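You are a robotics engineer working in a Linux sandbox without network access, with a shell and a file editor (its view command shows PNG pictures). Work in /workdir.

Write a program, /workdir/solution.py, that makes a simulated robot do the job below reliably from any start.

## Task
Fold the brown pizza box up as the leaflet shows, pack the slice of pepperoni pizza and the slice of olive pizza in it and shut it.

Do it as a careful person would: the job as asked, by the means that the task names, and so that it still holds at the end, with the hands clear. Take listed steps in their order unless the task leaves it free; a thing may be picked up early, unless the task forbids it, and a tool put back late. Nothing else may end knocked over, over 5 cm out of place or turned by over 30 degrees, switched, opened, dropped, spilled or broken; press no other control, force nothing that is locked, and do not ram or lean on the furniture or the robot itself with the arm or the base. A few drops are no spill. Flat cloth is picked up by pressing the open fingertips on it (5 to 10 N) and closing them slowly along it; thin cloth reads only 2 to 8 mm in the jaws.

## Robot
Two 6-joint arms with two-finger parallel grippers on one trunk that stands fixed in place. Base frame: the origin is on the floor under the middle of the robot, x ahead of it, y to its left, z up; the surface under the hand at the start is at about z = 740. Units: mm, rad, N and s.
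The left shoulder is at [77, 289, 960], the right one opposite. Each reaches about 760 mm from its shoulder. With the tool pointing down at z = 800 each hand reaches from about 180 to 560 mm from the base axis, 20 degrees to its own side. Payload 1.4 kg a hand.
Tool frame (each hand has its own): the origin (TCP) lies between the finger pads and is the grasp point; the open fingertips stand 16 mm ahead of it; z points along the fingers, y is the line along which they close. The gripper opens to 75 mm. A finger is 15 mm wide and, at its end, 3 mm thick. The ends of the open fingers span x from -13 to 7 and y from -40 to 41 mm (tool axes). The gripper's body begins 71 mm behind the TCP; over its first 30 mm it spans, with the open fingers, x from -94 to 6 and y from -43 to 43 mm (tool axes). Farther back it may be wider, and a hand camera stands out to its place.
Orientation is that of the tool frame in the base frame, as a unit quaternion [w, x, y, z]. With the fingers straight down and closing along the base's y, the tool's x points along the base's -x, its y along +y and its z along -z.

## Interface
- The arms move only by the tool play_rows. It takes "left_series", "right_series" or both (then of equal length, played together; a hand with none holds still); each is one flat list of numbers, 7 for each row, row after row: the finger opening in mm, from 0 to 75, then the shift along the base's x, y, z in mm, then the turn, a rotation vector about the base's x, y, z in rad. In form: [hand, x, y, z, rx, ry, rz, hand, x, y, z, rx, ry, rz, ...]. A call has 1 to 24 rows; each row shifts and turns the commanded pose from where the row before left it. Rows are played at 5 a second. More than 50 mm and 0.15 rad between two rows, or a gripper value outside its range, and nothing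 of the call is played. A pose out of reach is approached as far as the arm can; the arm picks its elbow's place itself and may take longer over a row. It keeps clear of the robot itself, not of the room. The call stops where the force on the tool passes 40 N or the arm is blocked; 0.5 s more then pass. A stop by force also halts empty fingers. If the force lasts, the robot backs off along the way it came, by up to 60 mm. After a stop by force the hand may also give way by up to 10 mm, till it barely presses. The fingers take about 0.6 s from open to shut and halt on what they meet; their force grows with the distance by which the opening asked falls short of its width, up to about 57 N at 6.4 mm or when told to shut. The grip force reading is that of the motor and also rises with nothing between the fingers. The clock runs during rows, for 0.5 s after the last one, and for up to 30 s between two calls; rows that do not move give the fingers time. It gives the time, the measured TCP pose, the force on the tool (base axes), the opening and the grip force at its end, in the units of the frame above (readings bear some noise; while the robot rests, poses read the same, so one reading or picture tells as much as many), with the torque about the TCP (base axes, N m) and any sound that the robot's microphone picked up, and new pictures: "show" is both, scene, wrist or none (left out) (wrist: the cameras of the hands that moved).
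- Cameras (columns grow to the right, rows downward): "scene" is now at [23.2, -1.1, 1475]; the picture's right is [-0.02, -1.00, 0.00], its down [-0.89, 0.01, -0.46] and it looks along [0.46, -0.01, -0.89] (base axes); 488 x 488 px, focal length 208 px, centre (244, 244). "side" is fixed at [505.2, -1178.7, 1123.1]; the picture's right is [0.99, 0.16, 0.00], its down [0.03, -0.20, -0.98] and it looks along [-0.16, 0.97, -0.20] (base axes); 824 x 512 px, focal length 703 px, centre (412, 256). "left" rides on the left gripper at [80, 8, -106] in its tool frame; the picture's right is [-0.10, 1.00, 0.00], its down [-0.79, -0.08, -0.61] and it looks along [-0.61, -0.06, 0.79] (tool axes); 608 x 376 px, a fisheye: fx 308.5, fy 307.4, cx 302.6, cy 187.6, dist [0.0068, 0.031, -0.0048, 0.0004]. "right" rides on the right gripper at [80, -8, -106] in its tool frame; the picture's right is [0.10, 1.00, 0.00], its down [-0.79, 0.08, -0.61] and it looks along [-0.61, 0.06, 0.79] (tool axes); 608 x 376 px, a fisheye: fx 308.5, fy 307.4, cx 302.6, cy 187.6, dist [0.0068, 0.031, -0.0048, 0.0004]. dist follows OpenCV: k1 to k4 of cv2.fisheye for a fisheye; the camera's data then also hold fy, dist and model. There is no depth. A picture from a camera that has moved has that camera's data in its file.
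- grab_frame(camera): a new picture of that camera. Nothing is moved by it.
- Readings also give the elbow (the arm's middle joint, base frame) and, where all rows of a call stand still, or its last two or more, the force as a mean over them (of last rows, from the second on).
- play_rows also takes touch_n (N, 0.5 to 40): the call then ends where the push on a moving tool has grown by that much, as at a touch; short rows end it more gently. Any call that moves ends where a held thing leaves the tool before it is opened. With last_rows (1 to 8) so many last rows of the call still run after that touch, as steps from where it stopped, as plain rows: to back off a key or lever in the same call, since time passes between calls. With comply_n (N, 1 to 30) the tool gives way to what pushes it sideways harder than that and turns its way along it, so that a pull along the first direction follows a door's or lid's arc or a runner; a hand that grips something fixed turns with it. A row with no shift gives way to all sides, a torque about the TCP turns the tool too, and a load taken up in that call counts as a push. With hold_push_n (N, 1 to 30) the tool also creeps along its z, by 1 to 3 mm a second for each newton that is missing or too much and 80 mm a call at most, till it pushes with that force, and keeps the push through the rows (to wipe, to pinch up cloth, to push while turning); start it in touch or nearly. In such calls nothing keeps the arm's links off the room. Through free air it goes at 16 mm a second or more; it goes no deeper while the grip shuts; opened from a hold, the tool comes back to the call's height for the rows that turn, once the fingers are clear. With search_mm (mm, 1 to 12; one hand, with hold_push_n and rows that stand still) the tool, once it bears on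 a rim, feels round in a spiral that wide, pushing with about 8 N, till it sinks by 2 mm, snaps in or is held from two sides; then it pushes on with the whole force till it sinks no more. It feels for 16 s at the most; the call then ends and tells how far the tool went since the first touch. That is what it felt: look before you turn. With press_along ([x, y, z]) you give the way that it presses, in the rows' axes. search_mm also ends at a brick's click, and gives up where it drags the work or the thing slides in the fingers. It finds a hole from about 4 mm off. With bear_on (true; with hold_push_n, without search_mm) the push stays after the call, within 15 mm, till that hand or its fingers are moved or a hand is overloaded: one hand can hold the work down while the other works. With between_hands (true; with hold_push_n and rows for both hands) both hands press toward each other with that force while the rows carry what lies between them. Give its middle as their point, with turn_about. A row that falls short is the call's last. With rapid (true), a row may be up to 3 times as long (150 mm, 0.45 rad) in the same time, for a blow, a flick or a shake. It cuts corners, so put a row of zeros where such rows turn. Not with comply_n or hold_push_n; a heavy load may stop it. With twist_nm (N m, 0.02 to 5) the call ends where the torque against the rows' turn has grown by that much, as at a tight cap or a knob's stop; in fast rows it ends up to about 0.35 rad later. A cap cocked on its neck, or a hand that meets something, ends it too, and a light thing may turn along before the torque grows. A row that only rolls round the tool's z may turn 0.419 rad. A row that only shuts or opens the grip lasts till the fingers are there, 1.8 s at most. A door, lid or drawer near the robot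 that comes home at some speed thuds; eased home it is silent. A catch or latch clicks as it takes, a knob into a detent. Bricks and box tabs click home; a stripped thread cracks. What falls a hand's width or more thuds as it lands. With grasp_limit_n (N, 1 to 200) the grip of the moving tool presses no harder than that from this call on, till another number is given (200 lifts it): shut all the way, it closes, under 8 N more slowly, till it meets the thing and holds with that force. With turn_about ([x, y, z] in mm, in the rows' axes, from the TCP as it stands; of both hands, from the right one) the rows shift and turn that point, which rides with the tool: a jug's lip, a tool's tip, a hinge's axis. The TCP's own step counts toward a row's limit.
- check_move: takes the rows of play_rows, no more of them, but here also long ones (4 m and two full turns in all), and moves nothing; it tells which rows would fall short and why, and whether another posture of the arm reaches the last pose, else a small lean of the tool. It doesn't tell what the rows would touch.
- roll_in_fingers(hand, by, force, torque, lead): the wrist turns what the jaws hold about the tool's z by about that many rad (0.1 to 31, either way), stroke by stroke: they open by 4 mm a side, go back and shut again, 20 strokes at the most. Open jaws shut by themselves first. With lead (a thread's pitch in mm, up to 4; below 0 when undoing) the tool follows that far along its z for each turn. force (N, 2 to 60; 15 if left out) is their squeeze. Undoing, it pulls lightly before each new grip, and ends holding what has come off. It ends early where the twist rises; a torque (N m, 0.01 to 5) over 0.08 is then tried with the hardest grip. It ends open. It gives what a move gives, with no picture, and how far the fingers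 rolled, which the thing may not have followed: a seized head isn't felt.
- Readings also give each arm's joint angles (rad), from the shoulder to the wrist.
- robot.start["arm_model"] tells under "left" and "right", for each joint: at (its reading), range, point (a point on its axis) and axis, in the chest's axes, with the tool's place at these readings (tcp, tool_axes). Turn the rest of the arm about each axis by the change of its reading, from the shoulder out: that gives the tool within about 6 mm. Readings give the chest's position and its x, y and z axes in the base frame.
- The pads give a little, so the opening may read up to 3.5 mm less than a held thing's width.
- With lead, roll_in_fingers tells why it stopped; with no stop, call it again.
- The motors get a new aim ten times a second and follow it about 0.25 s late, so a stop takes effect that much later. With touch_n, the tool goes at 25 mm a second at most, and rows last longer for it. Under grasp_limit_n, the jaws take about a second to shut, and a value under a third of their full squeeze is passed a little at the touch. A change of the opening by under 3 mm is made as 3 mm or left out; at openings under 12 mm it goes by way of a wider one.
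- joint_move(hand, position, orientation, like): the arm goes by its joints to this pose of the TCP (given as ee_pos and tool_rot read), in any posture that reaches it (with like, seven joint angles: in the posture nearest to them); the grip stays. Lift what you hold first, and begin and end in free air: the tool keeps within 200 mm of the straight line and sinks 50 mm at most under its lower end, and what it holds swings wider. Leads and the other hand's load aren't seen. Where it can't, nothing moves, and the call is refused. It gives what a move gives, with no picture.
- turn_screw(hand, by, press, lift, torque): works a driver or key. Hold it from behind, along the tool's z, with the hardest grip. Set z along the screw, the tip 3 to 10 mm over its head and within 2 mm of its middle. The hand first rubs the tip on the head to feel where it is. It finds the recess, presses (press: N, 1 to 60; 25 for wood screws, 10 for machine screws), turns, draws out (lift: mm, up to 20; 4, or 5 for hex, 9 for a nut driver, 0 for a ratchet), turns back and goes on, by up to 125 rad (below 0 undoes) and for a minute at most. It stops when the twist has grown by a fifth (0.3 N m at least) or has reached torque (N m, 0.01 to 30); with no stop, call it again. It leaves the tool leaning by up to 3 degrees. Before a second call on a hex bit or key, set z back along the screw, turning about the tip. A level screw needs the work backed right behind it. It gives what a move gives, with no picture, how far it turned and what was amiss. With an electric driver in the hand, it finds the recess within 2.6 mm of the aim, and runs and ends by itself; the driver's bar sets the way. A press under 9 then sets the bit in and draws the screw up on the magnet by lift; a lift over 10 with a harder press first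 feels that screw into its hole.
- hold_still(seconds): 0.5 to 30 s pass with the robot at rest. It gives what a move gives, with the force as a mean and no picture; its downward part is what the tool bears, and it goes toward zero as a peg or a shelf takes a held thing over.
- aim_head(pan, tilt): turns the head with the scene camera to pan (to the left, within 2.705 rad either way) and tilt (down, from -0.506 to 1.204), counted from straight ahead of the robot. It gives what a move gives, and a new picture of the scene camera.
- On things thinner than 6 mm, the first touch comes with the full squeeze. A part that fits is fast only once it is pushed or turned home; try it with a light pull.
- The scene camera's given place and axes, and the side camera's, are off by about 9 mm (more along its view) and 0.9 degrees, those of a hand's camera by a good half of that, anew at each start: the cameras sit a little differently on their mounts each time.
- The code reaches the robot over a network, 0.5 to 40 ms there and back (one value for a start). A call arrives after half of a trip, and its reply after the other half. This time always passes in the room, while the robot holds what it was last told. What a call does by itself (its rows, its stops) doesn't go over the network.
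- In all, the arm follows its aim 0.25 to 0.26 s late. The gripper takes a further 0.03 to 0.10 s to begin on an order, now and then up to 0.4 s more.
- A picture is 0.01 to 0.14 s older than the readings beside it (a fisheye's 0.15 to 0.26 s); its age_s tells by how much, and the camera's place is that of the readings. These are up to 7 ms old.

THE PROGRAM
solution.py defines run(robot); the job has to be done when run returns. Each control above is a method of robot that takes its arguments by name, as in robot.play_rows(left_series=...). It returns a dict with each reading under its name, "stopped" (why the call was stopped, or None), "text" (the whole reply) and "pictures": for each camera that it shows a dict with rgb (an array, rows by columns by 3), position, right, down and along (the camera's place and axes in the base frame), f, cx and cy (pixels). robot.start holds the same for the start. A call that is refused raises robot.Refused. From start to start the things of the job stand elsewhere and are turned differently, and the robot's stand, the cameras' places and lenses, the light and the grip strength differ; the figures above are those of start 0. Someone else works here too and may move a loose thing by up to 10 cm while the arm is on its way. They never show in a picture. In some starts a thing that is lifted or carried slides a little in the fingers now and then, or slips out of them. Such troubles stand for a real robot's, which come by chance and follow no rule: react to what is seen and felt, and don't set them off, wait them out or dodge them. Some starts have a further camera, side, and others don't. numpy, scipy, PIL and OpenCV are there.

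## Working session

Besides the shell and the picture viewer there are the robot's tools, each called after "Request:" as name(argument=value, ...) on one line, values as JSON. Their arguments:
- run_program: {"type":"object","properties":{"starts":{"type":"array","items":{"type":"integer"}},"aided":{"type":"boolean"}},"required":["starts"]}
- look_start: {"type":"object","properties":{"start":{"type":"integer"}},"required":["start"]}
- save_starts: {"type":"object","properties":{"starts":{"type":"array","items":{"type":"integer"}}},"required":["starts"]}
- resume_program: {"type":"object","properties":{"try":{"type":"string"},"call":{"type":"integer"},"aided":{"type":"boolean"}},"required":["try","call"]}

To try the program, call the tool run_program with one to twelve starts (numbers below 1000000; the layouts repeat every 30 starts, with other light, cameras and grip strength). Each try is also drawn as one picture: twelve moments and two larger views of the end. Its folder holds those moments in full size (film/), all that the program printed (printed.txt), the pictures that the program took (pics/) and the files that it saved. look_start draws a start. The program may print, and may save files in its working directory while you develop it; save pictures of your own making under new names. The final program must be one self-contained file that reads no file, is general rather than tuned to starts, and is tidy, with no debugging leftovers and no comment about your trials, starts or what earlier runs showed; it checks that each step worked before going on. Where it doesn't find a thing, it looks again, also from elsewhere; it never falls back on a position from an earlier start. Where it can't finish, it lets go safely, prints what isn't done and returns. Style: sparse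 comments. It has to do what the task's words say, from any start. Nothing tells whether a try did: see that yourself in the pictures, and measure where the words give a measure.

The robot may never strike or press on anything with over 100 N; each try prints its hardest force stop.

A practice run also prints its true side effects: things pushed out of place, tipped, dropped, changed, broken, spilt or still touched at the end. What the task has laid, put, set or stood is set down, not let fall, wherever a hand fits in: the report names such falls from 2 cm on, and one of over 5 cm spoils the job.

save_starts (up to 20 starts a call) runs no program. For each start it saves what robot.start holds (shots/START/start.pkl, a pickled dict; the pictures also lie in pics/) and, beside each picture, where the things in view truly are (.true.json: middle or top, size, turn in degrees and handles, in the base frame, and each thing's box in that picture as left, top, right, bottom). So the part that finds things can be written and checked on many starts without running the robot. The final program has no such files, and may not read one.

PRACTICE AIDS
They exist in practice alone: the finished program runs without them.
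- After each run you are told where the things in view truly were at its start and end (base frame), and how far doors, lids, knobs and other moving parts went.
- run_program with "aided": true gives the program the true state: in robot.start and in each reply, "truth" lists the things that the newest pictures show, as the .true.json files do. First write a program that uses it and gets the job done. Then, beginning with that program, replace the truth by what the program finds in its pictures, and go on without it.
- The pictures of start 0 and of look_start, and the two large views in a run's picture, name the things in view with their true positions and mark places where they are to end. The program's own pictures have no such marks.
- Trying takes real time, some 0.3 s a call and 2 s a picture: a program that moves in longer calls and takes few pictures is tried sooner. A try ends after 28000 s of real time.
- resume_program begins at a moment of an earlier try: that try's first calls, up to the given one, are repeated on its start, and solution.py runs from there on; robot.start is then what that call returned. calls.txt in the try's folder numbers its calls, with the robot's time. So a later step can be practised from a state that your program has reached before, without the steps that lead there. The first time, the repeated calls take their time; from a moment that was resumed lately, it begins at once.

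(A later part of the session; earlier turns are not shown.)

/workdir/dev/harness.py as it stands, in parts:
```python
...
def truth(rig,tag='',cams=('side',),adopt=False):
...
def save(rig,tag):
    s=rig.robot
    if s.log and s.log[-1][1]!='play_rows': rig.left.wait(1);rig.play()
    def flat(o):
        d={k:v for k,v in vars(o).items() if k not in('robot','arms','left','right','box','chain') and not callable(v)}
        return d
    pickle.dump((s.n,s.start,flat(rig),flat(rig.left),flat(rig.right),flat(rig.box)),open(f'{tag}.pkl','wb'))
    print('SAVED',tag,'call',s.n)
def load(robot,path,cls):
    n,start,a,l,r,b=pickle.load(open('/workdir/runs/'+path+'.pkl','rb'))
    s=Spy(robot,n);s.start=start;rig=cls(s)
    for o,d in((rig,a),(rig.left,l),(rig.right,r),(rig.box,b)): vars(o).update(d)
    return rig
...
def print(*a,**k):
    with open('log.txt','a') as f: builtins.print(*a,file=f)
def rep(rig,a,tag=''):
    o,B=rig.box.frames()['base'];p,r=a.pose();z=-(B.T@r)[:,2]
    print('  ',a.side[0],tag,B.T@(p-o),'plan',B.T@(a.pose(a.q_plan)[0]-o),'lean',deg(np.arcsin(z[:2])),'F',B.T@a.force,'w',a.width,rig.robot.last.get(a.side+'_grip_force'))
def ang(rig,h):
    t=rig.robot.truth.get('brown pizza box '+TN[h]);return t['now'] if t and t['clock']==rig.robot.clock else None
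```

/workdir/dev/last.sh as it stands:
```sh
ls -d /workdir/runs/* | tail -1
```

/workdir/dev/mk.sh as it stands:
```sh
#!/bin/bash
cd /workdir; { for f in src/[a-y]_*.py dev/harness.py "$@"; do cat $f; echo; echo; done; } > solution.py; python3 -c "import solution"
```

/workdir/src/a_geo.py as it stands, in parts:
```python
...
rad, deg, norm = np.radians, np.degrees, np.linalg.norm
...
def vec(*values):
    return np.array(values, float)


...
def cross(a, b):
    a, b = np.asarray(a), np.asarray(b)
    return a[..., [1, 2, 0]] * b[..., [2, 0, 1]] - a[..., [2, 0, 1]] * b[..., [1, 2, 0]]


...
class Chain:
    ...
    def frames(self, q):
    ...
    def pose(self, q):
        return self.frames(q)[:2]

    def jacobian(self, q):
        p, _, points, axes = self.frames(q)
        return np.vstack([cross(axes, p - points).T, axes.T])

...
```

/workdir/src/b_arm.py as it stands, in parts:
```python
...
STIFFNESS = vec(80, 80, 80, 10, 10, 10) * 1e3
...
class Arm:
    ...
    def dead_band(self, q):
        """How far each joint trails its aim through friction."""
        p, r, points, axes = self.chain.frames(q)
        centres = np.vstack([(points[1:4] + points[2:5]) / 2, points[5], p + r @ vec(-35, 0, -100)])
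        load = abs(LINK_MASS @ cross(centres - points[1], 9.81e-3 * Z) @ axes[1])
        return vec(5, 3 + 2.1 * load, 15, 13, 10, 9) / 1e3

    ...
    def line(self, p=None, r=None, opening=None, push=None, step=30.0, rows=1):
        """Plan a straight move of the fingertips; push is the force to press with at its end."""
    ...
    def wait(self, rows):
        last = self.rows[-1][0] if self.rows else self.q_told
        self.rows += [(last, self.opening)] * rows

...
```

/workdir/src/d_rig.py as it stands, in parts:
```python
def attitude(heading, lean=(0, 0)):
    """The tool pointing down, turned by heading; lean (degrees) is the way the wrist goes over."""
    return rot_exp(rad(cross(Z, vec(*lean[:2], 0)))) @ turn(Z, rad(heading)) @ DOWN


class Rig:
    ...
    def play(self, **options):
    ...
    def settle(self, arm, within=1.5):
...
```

View /workdir/start0/pics/000_side.png

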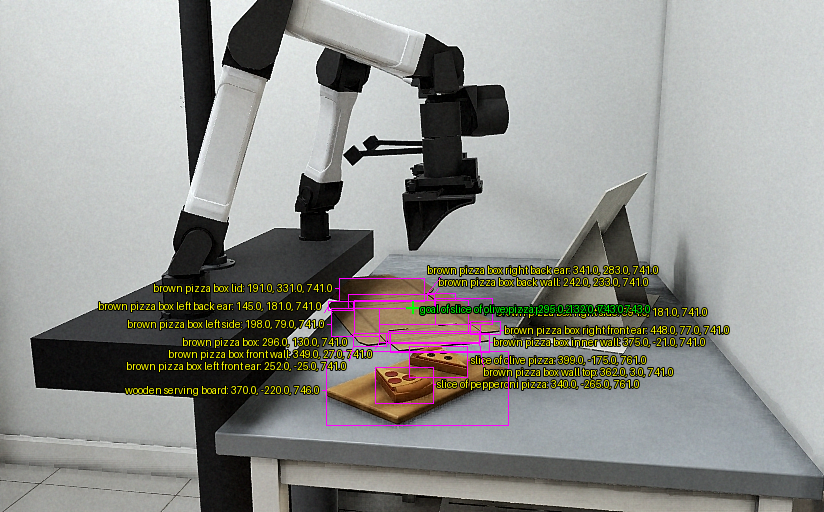

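```bash
cd /workdir && ls runs && cat shots/22/pics/000_scene.true.json | head -150; cat runs/010_start22/log.txt | tail -50
```

```text
003_start8
004_start25
004_start26
005_start14
006_start26
007_start26
008_start22
009_start22
010_start22
{"time_s": 0.0, "things": [{"name": "brown pizza box", "centre": [331.0, 124.0, 741.0], "size": [173.0, 183.0, 3.0], "yaw": 3.0, "tilt": 0, "foot_top_z": [740.0, 743.0], "box": [119, 200, 226, 290]}, {"name": "slice of pepperoni pizza", "centre": [505.0, -343.0, 761.0], "size": [65.0, 99.0, 18.0], "yaw": -105.0, "tilt": 0, "foot_top_z": [752.0, 770.0], "box": [391, 300, 407, 316]}, {"name": "brown pizza box inside", "top": [330.0, 125.0, 743.0], "size": [146.0, 146.0], "yaw": 3.0}, {"name": "slice of olive pizza", "centre": [513.0, -236.0, 761.0], "size": [65.0, 99.0, 18.0], "yaw": 77.0, "tilt": 0, "foot_top_z": [752.0, 770.0], "box": [320, 276, 340, 293]}, {"name": "brown pizza box front wall", "centre": [336.0, 8.0, 741.0], "moves": "turns", "axis": [-1.0, -0.05, 0.0], "pivot": [335.0, 32.0, 741.0], "now": -0.0, "shut_open": [90.0, 0.0], "box": [178, 233, 243, 303]}, {"name": "brown pizza box left side", "centre": [220.0, 119.0, 741.0], "moves": "turns", "axis": [-0.05, 1.0, 0.0], "pivot": [244.0, 120.0, 741.0], "now": 0.0, "shut_open": [90.0, 0.0], "box": [105, 243, 177, 305]}, {"name": "brown pizza box wall top", "centre": [337.0, -19.0, 741.0], "moves": "turns", "axis": [-1.0, -0.05, 0.0], "pivot": [337.0, -16.0, 741.0], "now": -0.0, "shut_open": [90.0, 0.0], "box": [195, 247, 244, 303]}, {"name": "brown pizza box left front ear", "centre": [225.0, 1.0, 741.0], "handles": [[236.0, -21.0, 741.0]], "moves": "turns", "axis": [-1.0, -0.05, 0.0], "pivot": [223.0, 30.0, 741.0], "now": -0.0, "shut_open": [90.0, 0.0], "box": [163, 290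, 196, 318]}, {"name": "brown pizza box right side", "centre": [441.0, 129.0, 741.0], "moves": "turns", "axis": [0.05, -1.0, 0.0], "pivot": [417.0, 128.0, 741.0], "now": 0.0, "shut_open": [90.0, 0.0], "box": [183, 195, 238, 232]}, {"name": "wooden serving board", "centre": [509.0, -290.0, 746.0], "size": [140.0, 240.0, 12.0], "yaw": -5.0, "tilt": 0, "foot_top_z": [740.0, 752.0], "box": [301, 239, 423, 355]}, {"name": "brown pizza box inner wall", "centre": [338.0, -46.0, 741.0], "handles": [[339.0, -62.0, 741.0]], "moves": "turns", "axis": [-1.0, -0.05, 0.0], "pivot": [337.0, -23.0, 741.0], "now": 0.0, "shut_open": [90.0, 0.0], "box": [197, 248, 259, 315]}, {"name": "brown pizza box back wall", "centre": [325.0, 239.0, 741.0], "moves": "turns", "axis": [1.0, 0.05, 0.0], "pivot": [326.0, 215.0, 741.0], "now": -0.0, "shut_open": [90.0, 0.0], "box": [104, 197, 155, 242]}, {"name": "brown pizza box right front ear", "centre": [446.0, 11.0, 741.0], "handles": [[443.0, -12.0, 741.0]], "moves": "turns", "axis": [-1.0, -0.05, 0.0], "pivot": [446.0, 41.0, 741.0], "now": -0.0, "shut_open": [90.0, 0.0], "box": [226, 219, 255, 247]}, {"name": "brown pizza box left back ear", "centre": [215.0, 234.0, 741.0], "handles": [[224.0, 255.0, 741.0]], "moves": "turns", "axis": [1.0, 0.05, 0.0], "pivot": [215.0, 207.0, 741.0], "now": 0.0, "shut_open": [90.0, 0.0], "box": [92, 230, 119, 257]}, {"name": "brown pizza box right back ear", "centre": [436.0, 244.0, 741.0], "handles": [[430.0, 264.0, 741.0]], "moves": "turns", "axis": [1.0, 0.05, 0.0], "pivot": [438.0, 217.0, 741.0], "now": 0.0, "shut_open": [90.0, 0.0]}, {"name": "brown pizza box lid", "centre": [320.0, 350.0, 741.0], "moves": "turns", "axis": [1.0, 0.05, 0.0], "pivot": [324.0, 263.0, 741.0], "now": 0.0, "shut_open": [90.0, 0.0], "box":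 [54, 153, 140, 221]}]}   l  [  -6.5 -123.1    4.2] plan [   0.1 -120.1    6.1] lean [ 1.4 49.2] F [-0.3  0.  18.6] w 74.9 0.0
0.3204819277108434
SAVED held call 30
trial 12 3 8
   above [  -2.4 -201.1    5.3] F [ 2.1  0.1 -0.3] [-0.0, 0.2, -0.0]
   down [  -1.2 -200.8   -0.3] F [ 1.5 -1.4 10. ] [-0.0, 0.2, -0.0]
T 37 59s b: box [331.0, 124.0, 742.0] 3.0 t0 flap? w+? w-?
   in [  -0.3 -198.8    0.6] F [-0.4 -5.1  5.4] [-0.0, 0.2, -0.0]
   up [   6.5 -176.8   20. ] F [ 1.3 -0.4 -1.9] [-0.0, 1.1, 1.1]
T 40 60s c: box [331.0, 124.0, 742.0] 3.0 t0 top=1 inner=1 flap? w+? w-?
T 42 61s d: box [331.0, 124.0, 742.0] 3.0 t0 top=1 inner=1 flap? w+? w-?
trial 25 3 8
   above [   1.6 -201.2    8.2] F [-0.7 -1.4  0.1] [-0.0, 1.1, 1.1]
   down [  -4.1 -203.6   -0.4] F [ 0.3 -2.4  7.6] [-0.0, 1.1, 1.1]
T 49 69s b: box [331.0, 124.0, 742.0] 3.0 t0 top=1 inner=1 flap? w+? w-?
   in [  -0.3 -195.5    0.4] F [-1.8 -4.8  5.7] [-0.0, 1.1, 1.1]
   up [   3.2 -180.6   19.3] F [ 0.1  0.5 -0.4] [-0.0, 1.0, 0.9]
T 52 70s c: box [331.0, 124.0, 742.0] 3.0 t0 top=1 inner=1 flap? w+? w-?
T 54 71s d: box [331.0, 124.0, 742.0] 3.0 t0 top=1 inner=1 flap? w+? w-?
trial 45 3 8
   above [  -1.1 -201.2    7.5] F [ 0.   0.7 -0.2] [-0.0, 1.0, 0.9]
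   down [   1.4 -200.1    0.5] F [-0.2 -1.   4.7] [-0.0, 1.0, 0.9]
T 61 79s b: box [331.0, 124.0, 742.0] 3.0 t0 top=1 inner=1 flap? w+? w-?
   in [   3.1 -194.8    1.2] F [-1.  -7.1  7.8] [-0.0, 1.0, 0.9]
   up [   2.5 -184.5   17.8] F [ 0.2  0.3 -0.4] [-0.0, 1.2, 1.2]
T 64 80s c: box [331.0, 124.0, 742.0] 3.0 t0 top=1 inner=1 flap? w+? w-?
T 66 81s d: box [331.0, 124.0, 742.0] 3.0 t0 top=1 inner=1 flap? w+? w-?
trial 25 6 8
   above [   0.4 -200.9    7.6] F [-1.5  0.3  0.6] [-0.0, 1.2, 1.2]
   down [  -3.3 -202.6   -0.2] F [ 0.2 -2.5  8.4] [-0.0, 1.2, 1.2]
T 72 88s b: box [330.0, 124.0, 742.0] 3.0 t0 top=1 inner=1 flap? w+? w-?
   in [   0.6 -189.5    1.2] F [-0.7 -7.9  8.2] [-0.0, 1.0, 1.0]
   up [   0.6 -188.9   11.3] F [ 1.2 -4.7 -2.5] [-0.0, 7.5, 6.6]
T 75 90s c: box [330.0, 124.0, 742.0] 3.0 t0 top=8 inner=7 flap? w+? w-?
T 77 90s d: box [330.0, 124.0, 742.0] 3.0 t0 flap? w+? w-?
```

```bash
cd /workdir && cat exp/e4.py; cat runs/009_start22/log.txt | tail -40; ls runs/009_start22 runs/009_start22/v; cat runs/009_start22/printed.txt | tail
```

```text
def run(robot):
    rig=load(robot,'008_start22/cal',Rig)
    o,B=rig.box.frames()['base'];L,R=rig.left,rig.right
    def put(roll,w,pa,wc=None,**k):
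        A=B@attitude(-90,(-roll,0));y=A[:,1]*np.sign(A[:,1]@B[:,0])
        if wc is not None: L.opening=wc
        L.line(o+B@vec(*pa)+y*(w/2+1),A,w if wc is None else wc,**k)
    for lim,N,r0,dr in((20,14,-3,1.5),(12,10,-3,4)):
        print('trial',lim,N,r0,dr)
        put(0,75,(68,30,50),push=(0,0,0));put(0,75,(68,30,12));rig.settle(L);L.wait(2);rig.play()
        rig.box.loosen(3);print(rig.box.update(rig.picture('left')));o,B=rig.box.frames()['base']
        put(r0,75,(68,30,0),step=5);L.line(push=(0,0,-1),rows=2);L.wait(2);rig.play(grasp_limit_n=lim);rep(rig,L,'down')
        put(r0,62,(71,30,0),rows=4);L.wait(3);rig.play();rep(rig,L,'shut')
        L.line(push=(0,0,-N),rows=2);put(r0,60,(71,30,0),wc=30);L.wait(3);rig.play();rep(rig,L,'press')
        truth(rig,'b',('left',))
        for i in range(1,9):
            put(r0+dr*i,L.width,(71,30,0),wc=30);rig.play();rep(rig,L,ang(rig,('side',1)))
        truth(rig,'c',('left','right'))
        put(r0+dr*i,75,(70,30,0),rows=3);L.wait(3);rig.play();truth(rig,'e',('left',))
trial 20 14 -3 1.5
0.6722408026755853
   l down [107.8  28.1   1.3] plan [106.4  30.   -2. ] lean [2.7 0.1] F [-2.   0.6  4.3] w 74.9 0.0
   l shut [104.3  28.5   2.9] plan [103.   30.   -1.7] lean [2.6 0.5] F [ 2.3 -0.2  3.1] w 61.4 0.0
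   l press [107.8  26.6   3. ] plan [102.   30.   -1.6] lean [1.2 1.1] F [ 2.  -0.  13.6] w 41.0 8.0
T 30 51s b: box [327.0, 123.0, 741.0] 2.0 t0 flap? w-?
   l -0.0 [106.7  26.4   3.3] plan [92.5 30.1 -0.5] lean [-1.6  1.2] F [ 2.5 -0.4 13.6] w 29.5 0.1
   l -0.0 [106.2  26.6   4.5] plan [86.7 30.  -0. ] lean [-4.2  1.2] F [ 2.5  1.3 13.3] w 29.5 0.0
   l -0.0 [105.7  27.    5.2] plan [86.7 30.   0.4] lean [-5.7  1. ] F [ 3.2  0.5 13.1] w 29.5 0.0
   l -0.0 [105.9  26.8   5.1] plan [86.7 30.   0.8] lean [-6.8  1. ] F [ 2.2  0.  12.1] w 29.3 0.0
   l -0.0 [105.1  26.8   5.7] plan [86.6 30.   1.2] lean [-8.5  1.1] F [ 3.9  0.8 12.9] w 29.3 0.2
   l -0.0 [105.1  27.2   6.3] plan [86.6 30.   1.6] lean [-10.    1.1] F [ 3.   0.5 12. ] w 29.3 0.1
   l -0.0 [104.4  27.2   6.2] plan [86.5 30.   2. ] lean [-11.1   0.9] F [ 4.   0.1 12. ] w 29.3 0.0
   l -0.0 [104.5  27.3   7.2] plan [86.5 30.   2.4] lean [-12.6   1.3] F [ 3.4  0.7 11.8] w 29.3 0.1
T 40 57s c: box [326.0, 123.0, 741.0] 2.0 t0 flap? w-?
T 42 59s e: box [322.0, 122.0, 741.0] 2.0 t0 flap? be-? w-?
trial 12 10 -3 4
0.67
   l down [111.3  32.4   2.3] plan [106.4  30.   -2. ] lean [ 2.2 -0.3] F [-0.6  1.8  3.9] w 74.9 0.1
   l shut [106.4  32.7   3.1] plan [103.   30.   -1.7] lean [ 2.4 -0.3] F [2.6 0.2 3. ] w 62.6 0.0
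   l press [105.4  31.2   3. ] plan [102.   30.   -1.6] lean [2.2 0.1] F [ 2.3  0.6 10.8] w 50.4 7.2
T 52 70s b: box [319.0, 121.0, 741.0] 2.0 t0 flap? s+=1 w-?
   l -0.0 [104.2  31.2   4.9] plan [97.2 30.1  0.5] lean [-2.8 -0.2] F [ 1.9  0.4 11.2] w 37.9 0.1
   l -0.0 [100.8  31.5   6. ] plan [90.9 30.   1.7] lean [-7. -0.] F [2.9 0.6 9.8] w 31.7 0.0
   l -0.0 [100.1  31.6   7.5] plan [87.6 30.   2.6] lean [-11.7   0. ] F [3.3 0.5 9.4] w 31.4 0.0
   l -0.0 [99.2 32.1  8.1] plan [87.3 30.   3.8] lean [-15.3  -0.4] F [2.5 0.7 9.4] w 31.4 0.0
   l -0.0 [99.  32.1  9.6] plan [87.  30.   4.9] lean [-19.3  -0.2] F [3.6 1.6 9.3] w 31.2 0.2
   l -0.0 [98.3 32.4 10.6] plan [86.5 30.   5.9] lean [-23.1  -0.3] F [3.1 1.8 9.4] w 31.2 0.0
   l 0.0 [95.9 32.1 11.8] plan [86. 30.  7.] lean [-27.3  -0. ] F [3.1 0.7 8.6] w 31.2 0.0
   l 0.0 [93.2 31.3 12.4] plan [85.5 30.   8. ] lean [-30.7   0.1] F [2.2 0.2 8.1] w 31.2 0.2
T 62 76s c: box [314.0, 120.0, 741.0] 2.0 t0 flap? fe-? w-?
T 64 78s e: box [308.0, 118.0, 741.0] 1.0 t0 flap? fe-? w-?
runs/009_start22:
calls.txt
film
film.png
log.txt
pics
printed.txt
solution.py
v

runs/009_start22/v:
0030_left_b.png
0039_left_c.png
0040_right_c.png
0042_left_e.png
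0052_left_b.png
0061_left_c.png
0062_right_c.png
0064_left_e.png
```

```bash
cd /workdir && cat > exp/e6.py <<'EOF'
def run(robot):
    rig=load(robot,'010_start22/held',Rig)
    o,B=rig.box.frames()['base'];L,R=rig.left,rig.right
    def tot(): 
        a=[ang(rig,h) for h in('front','top','inner')];return a,rig.robot.truth['brown pizza box']['centre']
    truth(rig,'a',('right',))
    for lean,F,da,n in((25,8,10,5),(0,8,10,5),(45,8,10,5),(12,12,10,5),(25,12,10,8)):
        print('trial',lean,F,da)
        A=B@attitude(0,(0,-lean));P=lambda y,z:o+B@vec(0,y,z)+A[:,1]*20
        def rp(t):
            p,r=R.pose();print('  ',t,B.T@(p-r[:,1]*20-o),'F',B.T@R.force,tot())
        R.line(P(-205,30),A,push=(0,0,0));R.line(P(-200,8));rig.settle(R)
        R.line(P(-200,-1.4),step=5);R.line(push=(0,0,-2));R.wait(2);rig.play();rp('down')
        R.line(P(-191,-1.4),step=3);R.line(push=B@vec(0,F,-2),rows=3);R.wait(2)
        L.wait(3);L.line(push=B@vec(0,-F*.4,-18),rows=3);rig.play();rp('in')
        for a in np.arange(1,n+1)*da:
            d=vec(0,-np.cos(rad(a)),np.sin(rad(a)))
            R.line(P(-142+49*d[1],-1.4+49*d[2]),push=B@(-F*d+2*cross(d,X)))
        rig.play();rp('up')
        truth(rig,'c',('right','left'))
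        for i in range(3): R.wait(3);rig.play();rp('wait')
        R.line(P(-142+75*d[1],75*d[2]),push=(0,0,0),rows=2);L.line(push=(0,0,-16));rig.play();rp('off')
        R.wait(10);rig.play();rp('off')
        truth(rig,'d',('right',))
        if ang(rig,'top')+ang(rig,'inner')>6: save(rig,'up');break
EOF
dev/mk.sh exp/e6.py
```

```text
(no output)
```

Request:
resume_program(try="010_start22", call=30, aided=true)

```text
start 22: the program ran to its end; ended at 134 s after 75 calls; force stops 0; side effects: pizza box front is still touched; pizza box roll is still touched; picture: runs/011_start22/film.png
truly, at the start (base frame, mm): brown pizza box middle [331.0, 124.0, 741.0], turned 3.0 degrees; slice of pepperoni pizza middle [505.0, -343.0, 761.0], turned -105.0 degrees; brown pizza box inside top [330.0, 125.0, 743.0], turned 3.0 degrees; slice of olive pizza middle [513.0, -236.0, 761.0], turned 77.0 degrees; brown pizza box front wall middle [336.0, 8.0, 741.0], turned to -0.0 degrees (shut 90.0, open 0.0); brown pizza box left side middle [220.0, 119.0, 741.0], turned to 0.0 degrees (shut 90.0, open 0.0); brown pizza box wall top middle [337.0, -19.0, 741.0], turned to -0.0 degrees (shut 90.0, open 0.0); brown pizza box left front ear middle [225.0, 1.0, 741.0], turned to -0.0 degrees (shut 90.0, open 0.0); brown pizza box right side middle [441.0, 129.0, 741.0], turned to 0.0 degrees (shut 90.0, open 0.0); wooden serving board middle [509.0, -290.0, 746.0], turned -5.0 degrees; brown pizza box inner wall middle [338.0, -46.0, 741.0], turned to 0.0 degrees (shut 90.0, open 0.0); brown pizza box back wall middle [325.0, 239.0, 741.0], turned to -0.0 degrees (shut 90.0, open 0.0); brown pizza box right front ear middle [446.0, 11.0, 741.0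], turned to -0.0 degrees (shut 90.0, open 0.0); brown pizza box left back ear middle [215.0, 234.0, 741.0], turned to 0.0 degrees (shut 90.0, open 0.0); brown pizza box right back ear middle [436.0, 244.0, 741.0], turned to 0.0 degrees (shut 90.0, open 0.0); brown pizza box lid middle [320.0, 350.0, 741.0], turned to 0.0 degrees (shut 90.0, open 0.0)
truly, at the end (base frame, mm): brown pizza box middle [324.0, 135.0, 742.0], turned 6.0 degrees; slice of pepperoni pizza middle [505.0, -343.0, 761.0], turned -105.0 degrees; brown pizza box inside top [323.0, 137.0, 743.0], turned 6.0 degrees; slice of olive pizza middle [513.0, -236.0, 761.0], turned 77.0 degrees; brown pizza box front wall middle [335.0, 20.0, 741.0], turned to -0.0 degrees (shut 90.0, open 0.0); brown pizza box wall top middle [337.0, -7.0, 741.0], turned to 0.5 degrees (shut 90.0, open 0.0); brown pizza box inner wall middle [340.0, -34.0, 742.0], turned to 0.2 degrees (shut 90.0, open 0.0); brown pizza box right front ear middle [445.0, 29.0, 742.0], turned to 0.0 degrees (shut 90.0, open 0.0); brown pizza box left front ear middle [225.0, 8.0, 742.0], turned to 0.0 degrees (shut 90.0, open 0.0); brown pizza box right side middle [434.0, 146.0, 742.0], turned to 0.0 degrees (shut 90.0, open 0.0); brown pizza box left side middle [213.0, 124.0, 742.0], turned to 0.0 degrees (shut 90.0, open 0.0); brown pizza box back wall middle [312.0, 250.0, 742.0], turned to -0.0 degrees (shut 90.0, open 0.0); brown pizza box right back ear middle [422.0, 260.0, 742.0], turned to 0.0 degrees (shut 90.0, open 0.0); brown pizza box left back ear middle [203.0, 239.0, 742.0], turned to -0.0 degrees (shut 90.0, open 0.0); wooden serving board middle [509.0, -290.0, 746.0], turned -5.0 degrees; brown pizza box lid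 middle [302.0, 360.0, 742.0], turned to 0.0 degrees (shut 90.0, open 0.0)
truly, parts that move: brown pizza box front wall turns from 90 (shut) to 0 (open) degrees: -0 at the start, -0 to -0 on the way, -0 at the end; brown pizza box left side turns from 90 (shut) to 0 (open) degrees: 0 at the start, 0 to 0 on the way, 0 at the end; brown pizza box wall top turns from 90 (shut) to 0 (open) degrees: -0 at the start, -0 to 1.1 on the way, 0.5 at the end; brown pizza box left front ear turns from 90 (shut) to 0 (open) degrees: -0 at the start, -0 to -0 on the way, 0 at the end; brown pizza box right side turns from 90 (shut) to 0 (open) degrees: 0 at the start, 0 to 0 on the way, 0 at the end; brown pizza box inner wall turns from 90 (shut) to 0 (open) degrees: 0 at the start, -0.3 to 1 on the way, 0.2 at the end; brown pizza box back wall turns from 90 (shut) to 0 (open) degrees: -0 at the start, -0 to -0 on the way, -0 at the end; brown pizza box right front ear turns from 90 (shut) to 0 (open) degrees: -0 at the start, -0 to -0 on the way, 0 at the end
```

```bash
cd /workdir && cat $(dev/last.sh)/log.txt
```

```text
T 31 50s a: box [331.0, 124.0, 742.0] 3.0 t0 flap? w+? w-?
trial 25 8 10
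   down [  -3.7 -201.7   -0.5] F [ 0.1 -0.8  5.9] ([-0.0, 0.2, -0.0], [331.0, 124.0, 742.0])
   in [   0.6 -189.5    0.9] F [-2.9 -8.4  6.5] ([-0.0, 0.3, -0.2], [330.0, 124.0, 742.0])
   up [   6.4 -157.1   33.6] F [ 0.5 -0.8 -1.6] ([-0.0, 1.1, 1.0], [328.0, 127.0, 742.0])
T 40 60s c: box [328.0, 127.0, 742.0] 4.0 t0 top=1 inner=1 flap? w+? w-?
   wait [   6.  -156.6   33.5] F [ 0.8 -1.2 -1.3] ([-0.0, 1.1, 1.0], [328.0, 127.0, 742.0])
   wait [   6.  -156.6   33.5] F [ 0.7 -1.6 -1.4] ([-0.0, 1.1, 1.0], [328.0, 127.0, 742.0])
   wait [   6.  -156.6   33.5] F [ 1.  -1.4 -1.1] ([-0.0, 1.1, 1.0], [328.0, 127.0, 742.0])
   off [   0.8 -188.6   57.5] F [ 0.9  1.  -1.5] ([-0.0, 1.1, 1.0], [328.0, 127.0, 742.0])
   off [  -2.1 -190.4   57.3] F [ 1.4  0.5 -0.6] ([-0.0, 1.1, 1.0], [328.0, 127.0, 742.0])
T 46 67s d: box [328.0, 127.0, 742.0] 4.0 t0 top=1 inner=1 flap? w+? w-?
trial 0 8 10
   down [  -2.2 -200.3    1.8] F [-0.  -0.3  7.5] ([-0.0, 0.2, -0.2], [328.0, 127.0, 742.0])
   in [  -1.  -187.5    3. ] F [-2.1 -9.9  5.2] ([-0.0, 0.2, -0.2], [328.0, 127.0, 742.0])
   up [  -4.  -180.4   18.2] F [ 0.2 -9.4 -7.8] ([-0.0, 0.3, -0.3], [328.0, 127.0, 742.0])
T 55 76s c: box [328.0, 127.0, 742.0] 4.0 t0 flap? w+? w-?
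   wait [  -4.4 -180.6   18.2] F [-0.3 -9.6 -8.8] ([-0.0, 0.3, -0.3], [328.0, 127.0, 742.0])
   wait [  -4.4 -180.6   18.2] F [-0.2 -9.5 -8.6] ([-0.0, 0.3, -0.3], [328.0, 127.0, 742.0])
   wait [  -4.4 -180.6   18.2] F [-0.3 -9.4 -8.6] ([-0.0, 0.3, -0.3], [328.0, 127.0, 742.0])
   off [  -0.9 -196.3   55.8] F [ 0.2  1.1 -0.2] ([-0.0, 0.3, -0.3], [328.0, 127.0, 742.0])
   off [  -0.2 -197.    56.8] F [ 0.8  0.6 -0.4] ([-0.0, 0.3, -0.3], [328.0, 127.0, 742.0])
T 61 83s d: box [328.0, 127.0, 742.0] 4.0 t0 flap? w+? w-?
trial 45 8 10
   down [  -1.7 -200.6    0.2] F [-0.6 -0.6  5.8] ([-0.0, 0.3, -0.3], [328.0, 127.0, 742.0])
   in [   3.6 -185.3    1.2] F [-0.9 -6.2  3.4] ([-0.0, 0.3, -0.3], [327.0, 128.0, 742.0])
   up [  -2.9 -163.7   33. ] F [-0.4 -0.4 -0.9] ([-0.0, 0.3, -0.3], [327.0, 128.0, 742.0])
T 70 94s c: box [327.0, 128.0, 742.0] 4.0 t0 flap? w+? w-?
   wait [  -4.1 -165.    31.8] F [-0.1 -0.2 -1.1] ([-0.0, 0.3, -0.3], [327.0, 128.0, 742.0])
   wait [  -4.1 -165.    31.8] F [-0.2  0.1 -1. ] ([-0.0, 0.3, -0.3], [327.0, 128.0, 742.0])
   wait [  -4.1 -165.    31.8] F [-0.1 -0.2 -1.2] ([-0.0, 0.3, -0.3], [327.0, 128.0, 742.0])
   off [   6.6 -188.8   58.9] F [ 0.4  0.2 -1.3] ([-0.0, 0.3, -0.3], [327.0, 128.0, 742.0])
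   off [   3.3 -189.8   58.6] F [-0.1  0.2 -0.9] ([-0.0, 0.3, -0.3], [327.0, 128.0, 742.0])
T 76 101s d: box [327.0, 128.0, 742.0] 4.0 t0 flap? w+? w-?
trial 12 12 10
   down [  -2.5 -202.2   -0.2] F [ 0.2 -0.5  6.6] ([-0.0, 0.3, -0.3], [327.0, 128.0, 742.0])
   in [  -0.1 -180.4    1.3] F [-0.9 -9.1  3.6] ([-0.0, 0.3, -0.2], [326.0, 131.0, 742.0])
   up [  -0.6 -173.9   18.6] F [-0.4 -5.3 -6.8] ([-0.0, 0.3, -0.3], [324.0, 135.0, 742.0])
T 85 111s c: box [324.0, 135.0, 742.0] 5.0 t0 flap? w+? w-?
   wait [  -1.5 -172.5   18.8] F [ 0.3 -6.3 -4.9] ([-0.0, 0.3, -0.3], [324.0, 135.0, 742.0])
   wait [  -1.5 -172.5   18.8] F [ 0.2 -6.2 -5.1] ([-0.0, 0.3, -0.3], [324.0, 135.0, 742.0])
   wait [  -1.5 -172.5   18.8] F [ 0.4 -6.2 -5. ] ([-0.0, 0.3, -0.3], [324.0, 135.0, 742.0])
   off [   1.1 -191.1   55.2] F [ 0.6  0.8 -0.6] ([-0.0, 0.3, -0.3], [324.0, 135.0, 742.0])
   off [  -1.8 -194.3   55.4] F [ 0.6  0.5 -0.4] ([-0.0, 0.3, -0.3], [324.0, 135.0, 742.0])
T 91 118s d: box [324.0, 135.0, 742.0] 5.0 t0 flap? w+? w-?
trial 25 12 10
   down [  -3.1 -202.1   -0.2] F [ 0.6 -2.9  7.9] ([-0.0, 0.3, -0.3], [324.0, 135.0, 742.0])
   in [   3.9 -176.8    2.1] F [-1.4 -9.   2.8] ([-0.0, 0.4, -0.3], [324.0, 135.0, 742.0])
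   up [  -8.5 -162.6   18. ] F [-2.4 -1.6 -0.1] ([-0.0, 0.5, 0.2], [324.0, 135.0, 742.0])
T 99 127s c: box [324.0, 135.0, 742.0] 6.0 t0 flap? w+? w-?
   wait [  -9.6 -163.3   17.8] F [-1.1 -1.7 -0.2] ([-0.0, 0.5, 0.2], [324.0, 135.0, 742.0])
   wait [  -9.6 -163.3   17.8] F [-1.2 -1.7 -0.2] ([-0.0, 0.5, 0.2], [324.0, 135.0, 742.0])
   wait [  -9.6 -163.3   17.8] F [-1.3 -1.5  0.2] ([-0.0, 0.5, 0.2], [324.0, 135.0, 742.0])
   off [   3.4 -162.9   69.8] F [-0.8  0.1 -1.4] ([-0.0, 0.5, 0.2], [324.0, 135.0, 742.0])
   off [   2.9 -159.    72.3] F [-0.2 -0.1 -0.8] ([-0.0, 0.5, 0.2], [324.0, 135.0, 742.0])
T 105 134s d: box [324.0, 135.0, 742.0] 6.0 t0 flap? w+? w-?
```

```bash
cd /workdir && cat runs/006_start26/log.txt 2>/dev/null | tail -40 || true; tail -40 runs/006_start26/printed.txt; echo ------; cat runs/007_start26/log.txt 2>/dev/null | tail -30; tail -30 runs/007_start26/printed.txt; python3 -c "import mujoco; print(mujoco.__version__)"
```

```text
left True 0.96 [-1.1  0.7 -2.5] [ 25.   -3.9  -3.4  -6.4  39.9 -42.2] [-0.2 -0.4  0.1 -3.3  0.8 -0.7]
left True 0.88 [-1.4  1.8 -2.5] [ 22.7 -13.6  12.5 -20.8  36.8 -52.7] [-0.7 -1.1  1.  -4.2  0.3 -1.4]
left True 0.81 [-2.1  1.3 -3. ] [ 23.2 -13.3  15.3 -21.2  39.1 -50.6] [-0.4 -0.9  1.9 -4.2  0.8 -1.4]
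left True 0.92 [-0.9  3.3 -2. ] [ 20.2 -11.1  15.8 -23.8  37.3 -55.2] [-0.6 -1.2  2.6 -3.8  0.7 -1.5]
left True 0.73 [-1.  -0.8 -2.2] [ 22.3 -13.6   9.4 -19.7  38.6 -56.2] [-1.8 -1.1 -0.  -4.   0.9 -1.7]
right True 0.85 [-2.2  1.1 -3.2] [-19.9   5.2   3.6  46.2 -16.7  68. ] [ 0.4  0.1  1.   4.1 -4.1 -1. ]
right True 0.87 [-1.1 -0.4 -2.6] [-20.6   2.1   8.1  40.6 -11.3  71.6] [ 0.2 -0.1  1.3  3.7 -4.8 -0.9]
right True 0.78 [-0.8 -1.8 -3.8] [-20.5   3.9   8.5  41.3 -12.4  69.1] [ 0.4  0.2  1.6  4.1 -4.8 -0.9]
right False 0.45 [-1.2 -4.5 -0.1] [-18.4  -7.9  18.4  40.4  -7.6  77.5] [ 2.3  0.9 -1.1  3.8 -4.9 -1.3]
SAVED cal call 20
above [ -3.2 -62.2  12.7] F [0.1 0.1 0.9] lead [ 3.7 24.4  8.4  9.5  7.8  9.6] tau*10 [ 0.1 -4.9 -3.6 -1.6 -0.3 -0.2]
on [ -2.6 -62.4   5.1] F [-1.6 -1.1  3.8] lead [ -1.   40.3   7.4 -27.5   2.6   4.5] tau*10 [  2.4 -13.6  -3.1   1.1  -1.6   0.9]
3 [ -2.6 -62.3   4.5] F [-1.1 -1.4  7.4] lead [-1.  57.2 16.4  8.4  8.8  1.9] tau*10 [  0.  -30.4 -13.7  -2.4  -1.1   0.3]
6 [ -3.6 -62.7   3.5] F [-1.2 -1.9 10.9] lead [-2.  73.1 27.5 37.3 15.   1.2] tau*10 [ -1.3 -46.3 -22.5  -5.1  -1.5   0.3]
9 [ -3.5 -62.8   3.5] F [-1.  -0.9 13.2] lead [-1.  91.  38.5 68.2 23.2  0.6] tau*10 [  1.  -58.2 -31.9  -8.8  -2.9   0.5]
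12 [ -4.2 -63.7   2.3] F [-1.4 -2.  17.2] lead [ -1.  106.9  49.6  96.1  29.4   0. ] tau*10 [ -0.4 -74.6 -38.9 -10.   -3.2   0.2]
15 [ -5.5 -64.5   1.1] F [-1.8 -1.8 21. ] lead [ -1.  122.8  60.6 123.   37.6  -2.6] tau*10 [  1.4 -91.9 -49.  -13.   -4.8   0.8]
10 [ -4.3 -63.3   2.5] F [-1.9 -2.9 18.4] lead [-1.  95.  42.2 76.5 27.3  0.4] tau*10 [ -1.6 -78.1 -38.2  -8.6  -3.4   0.6]
SAVED held call 31
above [144.4  28.4  10.9] F [-2.6  0.2 -0.4] lead [ -4.8  33.1 -25.5  10.4   6.8   6.4] tau*10 [ 2.9  6.6  8.   5.8 -0.8 -0.2]
T 37 56s a: box [372.0, 135.0, 741.0] -3.0 t0 lid? flap? w-?
down [142.9  31.8   0. ] F [ 2.3 -1.1  9.8] lead [ -4.1  50.   22.8 -41.8  10.7 -13.9] tau*10 [  1.5 -48.8 -26.9  -1.5  -2.4   1.2]
in [137.9  31.9   1. ] F [ 5.  -0.3  2.3] lead [10.4 -3.1 29.3 99.1 -8.6  3.2] tau*10 [ -5.4 -20.9 -20.3 -11.4   1.4  -0.2]
T 41 60s b: box [372.0, 135.0, 741.0] -2.0 t0 lid? flap? w-?
10 [139.4  31.8   1.3] F [ 5.6 -0.3  0.2] lead [ 12.9 -26.9  29.7 117.8  -6.5   5.9] tau*10 [ -6.9 -13.1 -18.2 -14.2   1.9   0.4]
T 44 61s c10: box [372.0, 135.0, 741.0] -2.0 t0 lid? flap? w-?
20 [135.8  35.9   6.2] F [ 7.3 -0.3 -1.5] lead [ 13.6 -25.   19.7 116.4 -22.5   6.8] tau*10 [ -8.8  -8.1 -19.4 -18.4   3.1   0.3]
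30 [101.4  38.   11.9] F [2.7 0.4 0. ] lead [  5.8 -33.5  10.7   7.7 -11.1   8.3] tau*10 [-5.3 -5.  -7.8 -6.   1.5 -0.2]
T 48 63s c30: box [369.0, 136.0, 741.0] -1.0 t0 lid? flap? s+=1 w-?
40 [100.7  38.   18.3] F [ 3.9 -0.2 -0.1] lead [  7.4 -35.1  18.9 -21.1  -8.5   5.5] tau*10 [ -4.5  -6.4 -11.2  -8.8   1.2   0.2]
50 [98.8 36.6 23.2] F [ 3.4 -0.4 -0.5] lead [  5.4 -29.8  10.5 -12.9  -5.6   8.3] tau*10 [-3.  -3.9 -9.4 -8.2  1.   0.2]
T 52 65s c50: box [369.0, 136.0, 741.0] -1.0 t0 lid? flap? s+=1 w-?
60 [96.3 35.9 27.1] F [ 2.1 -0.5 -0.2] lead [  4.9 -36.2  21.3 -21.1  -2.5  11.7] tau*10 [-0.5 -3.1 -6.5 -5.3  0.2 -0.1]
70 [93.4 35.4 29.4] F [ 2.9 -0.7 -0.8] lead [  5.6 -40.4  25.2 -23.9   0.7   8.5] tau*10 [-0.9 -1.9 -8.  -7.5  0.5  0.1]
T 56 67s c70: box [369.0, 136.0, 741.0] -1.0 t0 lid? flap? s+=1 w-?
80 [90.7 36.  32.5] F [ 3.6 -0.3 -0.2] lead [  7.8 -35.8  20.6 -22.    2.   12.8] tau*10 [ -3.6  -5.1 -10.9  -8.4   0.8   0.1]
90 [87.8 34.6 34.3] F [ 2.4 -0.1 -0.6] lead [  7.1 -33.2  17.8 -20.2   5.2  10.4] tau*10 [-2.8 -1.2 -6.2 -5.5  1.3 -0. ]
T 60 69s c90: box [369.0, 136.0, 741.0] -1.0 t0 flap? s+=1 w-?
T 63 70s off: box [369.0, 136.0, 741.0] -1.0 t0 lid? flap? s+=1 w-?
T 65 74s off2: box [369.0, 136.0, 741.0] -1.0 t0 lid? flap? s+=1 w-?
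------
   r  [-23.9 -42.9   3.2] plan [-20.3 -39.8   4. ] lean [  0.6 -29.4] F [ 0.2 -1.4 14.8] w 74.9 0.1
SAVED held call 25
   l above [107.   49.9  22.4] plan [108.   49.8  21.7] lean [8.6 1.2] F [-2.6  0.5  0.7] w 74.9 0.0
T 31 50s a: box [371.0, 133.0, 741.0] -3.0 t0 lid? flap? w-?
   l down [103.3  50.7   7.4] plan [106.8  50.    8.3] lean [8.7 0.9] F [0.2 0.  3.6] w 74.9 0.0
   l in [93.6 51.3  7.7] plan [98.8 50.   8.3] lean [9.  0.9] F [ 4.6 -1.   0.8] w 74.9 0.1
T 35 54s b: box [371.0, 133.0, 741.0] -3.0 t0 flap? w-?
   l 10 [94.4 51.   9.8] plan [97.7 50.  16.7] lean [8.7 1. ] F [ 4.7 -1.  -3. ] w 74.9 0.1
T 38 55s c10: box [371.0, 134.0, 741.0] -3.0 t0 flap? s+=3 w-?
   l 20 [90.1 53.  17.1] plan [95.6 50.  24.8] lean [9.4 0.5] F [ 5.7  0.5 -3. ] w 74.5 0.0
   l 30 [89.1 54.4 19.5] plan [92.  50.  32.4] lean [9.3 0.1] F [ 6.5 -0.1 -3.4] w 74.5 0.0
T 42 57s c30: box [371.0, 134.0, 741.0] -3.0 t0 flap? w-?
  [43] left hand out of reach, approached as far as the arm can row 2 (row 2: the arm would meet the other arm; short by 4.0 mm and 0.0 rad)
   l 40 [88.4 54.6 19.1] plan [87.2 50.  39.3] lean [9.4 0.1] F [ 6.3 -0.6 -4. ] w 74.5 0.0
   l 50 [87.4 55.  19.3] plan [80.8 50.2 45.3] lean [9.6 0. ] F [ 5.3 -0.3 -2.5] w 74.5 0.0
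T 46 59s c50: box [371.0, 134.0, 741.0] -3.0 t0 flap? w-?
  [47] left hand out of reach, approached as far as the arm can row 2 (row 2: the arm would meet the other arm; short by 3.0 mm and 0.0 rad)
   l 60 [87.5 55.  19.3] plan [74.4 50.  50. ] lean [9.6 0. ] F [ 6.2 -0.4 -2.7] w 74.5 0.0
  [48] left hand out of reach, approached as far as the arm can row 1 (row 1: the arm would meet the other arm; short by 3.0 mm and 0.0 rad)
   l 70 [87.5 55.  19.3] plan [66.7 50.  53.6] lean [9.6 0. ] F [ 6.6  0.8 -3.7] w 74.5 0.1
T 50 61s c70: box [371.0, 134.0, 741.0] -3.0 t0 flap? w-?
   l 80 [87.5 55.  19.3] plan [58.6 50.  55.8] lean [9.6 0. ] F [ 7.   0.  -3.5] w 74.5 0.2
   l 90 [87.5 55.  19.3] plan [50.2 50.  56.5] lean [9.6 0. ] F [ 7.  -0.8 -3.5] w 74.5 0.1
T 54 63s c90: box [371.0, 134.0, 741.0] -3.0 t0 flap? w-?
  [55] left hand out of reach, approached as far as the arm can row 3 (row 3: joint 4 at its end (1 is at the shoulder); short by 13.0 mm and 0.0 rad)
T 57 64s off: box [371.0, 134.0, 741.0] -3.0 t0 lid? flap? w-?
T 59 69s off2: box [371.0, 134.0, 741.0] -3.0 t0 lid? flap? w-?
3.10.0
```

```bash
cd /workdir && cat >> dev/harness.py <<'EOF'
def wforce(a):
    J=a.chain.jacobian(a.q)[:3];tau=(a.q_told-a.q)*STIFFNESS;w=1/(a.dead_band(a.q)*STIFFNESS)
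    return np.linalg.lstsq(J.T*w[:,None],tau*w,rcond=None)[0]
EOF
cat > exp/e7.py <<'EOF'
def run(robot):
    rig=load(robot,'008_start22/cal',Rig)
    o,B=rig.box.frames()['base'];L,R=rig.left,rig.right
    def tot(): 
        a=[ang(rig,h) for h in('front','top','inner')];return a,rig.robot.truth['brown pizza box']['centre']
    R.line(o+B@vec(0,-215,70),B@attitude(0,(0,-25)),40)
    L.line(o+B@vec(0,20,60),B@attitude(90,(0,30)),75);rig.play()
    L.line(o+B@vec(0,20,16));rig.settle(L)
    L.line(o+B@vec(0,20,4),step=5);L.line(push=(0,0,-18),rows=2);L.wait(2);rig.play();rep(rig,L)
    save(rig,'held')
    truth(rig,'a',('side','right',))
    for lean,F,da,n in((25,6,5,12),(25,9,5,12),(10,9,5,12)):
        print('trial',lean,F,da)
        A=B@attitude(0,(0,-lean));P=lambda y,z:o+B@vec(0,y,z)+A[:,1]*20
        def rp(t):
            p,r=R.pose();print('  ',t,B.T@(p-r[:,1]*20-o),'F',-B.T@R.force,B.T@wforce(R),tot())
        R.line(P(-205,30),A,push=(0,0,0));R.line(P(-200,8));rig.settle(R)
        R.line(P(-200,-1.4),step=5);R.line(push=(0,0,-2));R.wait(2);rig.play();rp('down')
        R.line(P(-191,-1.4),step=3);R.line(push=B@vec(0,F,-2),rows=3);R.wait(2)
        L.wait(3);L.line(push=B@vec(0,-F*.6,-18),rows=3);rig.play();rp('in')
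        for a in np.arange(1,n+1)*da:
            d=vec(0,-np.cos(rad(a)),np.sin(rad(a)))
            R.line(P(-101+90*d[1],-1.4+90*d[2]),push=B@(-F*d+1*cross(d,X)))
            rig.play();rp(a)
            if a>=15 and ang(rig,'front')<3: break
        truth(rig,'c',('side','left','right'))
        R.line(P(-101+120*d[1],120*d[2]),push=(0,0,0),rows=2);L.line(push=(0,0,-16));rig.play();rp('off')
        R.wait(10);rig.play();rp('off')
        truth(rig,'d',('right',))
        if ang(rig,'front')>6: save(rig,'up');break
EOF
dev/mk.sh exp/e7.py
```

```text
(no output)
```

Request:
resume_program(try="008_start22", call=21, aided=true)

```text
start 22: the program ran to its end; ended at 81 s after 47 calls; force stops 0; side effects: pizza box is still touched; picture: runs/012_start22/film.png
truly, at the start (base frame, mm): brown pizza box middle [331.0, 124.0, 741.0], turned 3.0 degrees; slice of pepperoni pizza middle [505.0, -343.0, 761.0], turned -105.0 degrees; brown pizza box inside top [330.0, 125.0, 743.0], turned 3.0 degrees; slice of olive pizza middle [513.0, -236.0, 761.0], turned 77.0 degrees; brown pizza box front wall middle [336.0, 8.0, 741.0], turned to -0.0 degrees (shut 90.0, open 0.0); brown pizza box left side middle [220.0, 119.0, 741.0], turned to 0.0 degrees (shut 90.0, open 0.0); brown pizza box wall top middle [337.0, -19.0, 741.0], turned to -0.0 degrees (shut 90.0, open 0.0); brown pizza box left front ear middle [225.0, 1.0, 741.0], turned to -0.0 degrees (shut 90.0, open 0.0); brown pizza box right side middle [441.0, 129.0, 741.0], turned to 0.0 degrees (shut 90.0, open 0.0); wooden serving board middle [509.0, -290.0, 746.0], turned -5.0 degrees; brown pizza box inner wall middle [338.0, -46.0, 741.0], turned to 0.0 degrees (shut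 90.0, open 0.0); brown pizza box back wall middle [325.0, 239.0, 741.0], turned to -0.0 degrees (shut 90.0, open 0.0); brown pizza box right front ear middle [446.0, 11.0, 741.0], turned to -0.0 degrees (shut 90.0, open 0.0); brown pizza box left back ear middle [215.0, 234.0, 741.0], turned to 0.0 degrees (shut 90.0, open 0.0); brown pizza box right back ear middle [436.0, 244.0, 741.0], turned to 0.0 degrees (shut 90.0, open 0.0); brown pizza box lid middle [320.0, 350.0, 741.0], turned to 0.0 degrees (shut 90.0, open 0.0)
truly, at the end (base frame, mm): brown pizza box middle [331.0, 123.0, 741.0], turned 3.0 degrees; slice of pepperoni pizza middle [505.0, -343.0, 761.0], turned -105.0 degrees; brown pizza box inside top [331.0, 125.0, 743.0], turned 3.0 degrees; slice of olive pizza middle [513.0, -236.0, 761.0], turned 77.0 degrees; brown pizza box back wall middle [325.0, 238.0, 741.0], turned to 0.0 degrees (shut 90.0, open 0.0); brown pizza box right side middle [441.0, 128.0, 742.0], turned to 0.0 degrees (shut 90.0, open 0.0); brown pizza box inner wall middle [338.0, -45.0, 761.0], turned to 0.3 degrees (shut 90.0, open 0.0); brown pizza box left side middle [220.0, 118.0, 742.0], turned to 0.0 degrees (shut 90.0, open 0.0); brown pizza box wall top middle [337.0, -19.0, 755.0], turned to 0.1 degrees (shut 90.0, open 0.0); brown pizza box front wall middle [336.0, 8.0, 748.0], turned to 14.6 degrees (shut 90.0, open 0.0); brown pizza box right back ear middle [436.0, 243.0, 742.0], turned to 0.0 degrees (shut 90.0, open 0.0); brown pizza box left back ear middle [215.0, 233.0, 742.0], turned to 0.0 degrees (shut 90.0, open 0.0); brown pizza box right front ear middle [447.0, 11.0, 742.0], turned to 0.0 degrees (shut 90.0, open 0.0); brown pizza box left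 front ear middle [226.0, 0.0, 742.0], turned to 0.0 degrees (shut 90.0, open 0.0); brown pizza box lid middle [320.0, 349.0, 741.0], turned to -0.0 degrees (shut 90.0, open 0.0); brown pizza box right lid wing middle [421.0, 357.0, 741.0], turned to 0.0 degrees (shut 90.0, open 0.0)
truly, parts that move: brown pizza box front wall turns from 90 (shut) to 0 (open) degrees: -0 at the start, -0 to 41.6 on the way, 14.6 at the end; brown pizza box left side turns from 90 (shut) to 0 (open) degrees: 0 at the start, 0 to 0 on the way, 0 at the end; brown pizza box wall top turns from 90 (shut) to 0 (open) degrees: -0 at the start, -0 to 12.1 on the way, 0.1 at the end; brown pizza box left front ear turns from 90 (shut) to 0 (open) degrees: -0 at the start, -0 to -0 on the way, 0 at the end; brown pizza box right side turns from 90 (shut) to 0 (open) degrees: 0 at the start, 0 to 0 on the way, 0 at the end; brown pizza box inner wall turns from 90 (shut) to 0 (open) degrees: 0 at the start, 0 to 10.8 on the way, 0.3 at the end; brown pizza box back wall turns from 90 (shut) to 0 (open) degrees: -0 at the start, -0 to -0 on the way, 0 at the end; brown pizza box right front ear turns from 90 (shut) to 0 (open) degrees: -0 at the start, -0 to -0 on the way, 0 at the end
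```

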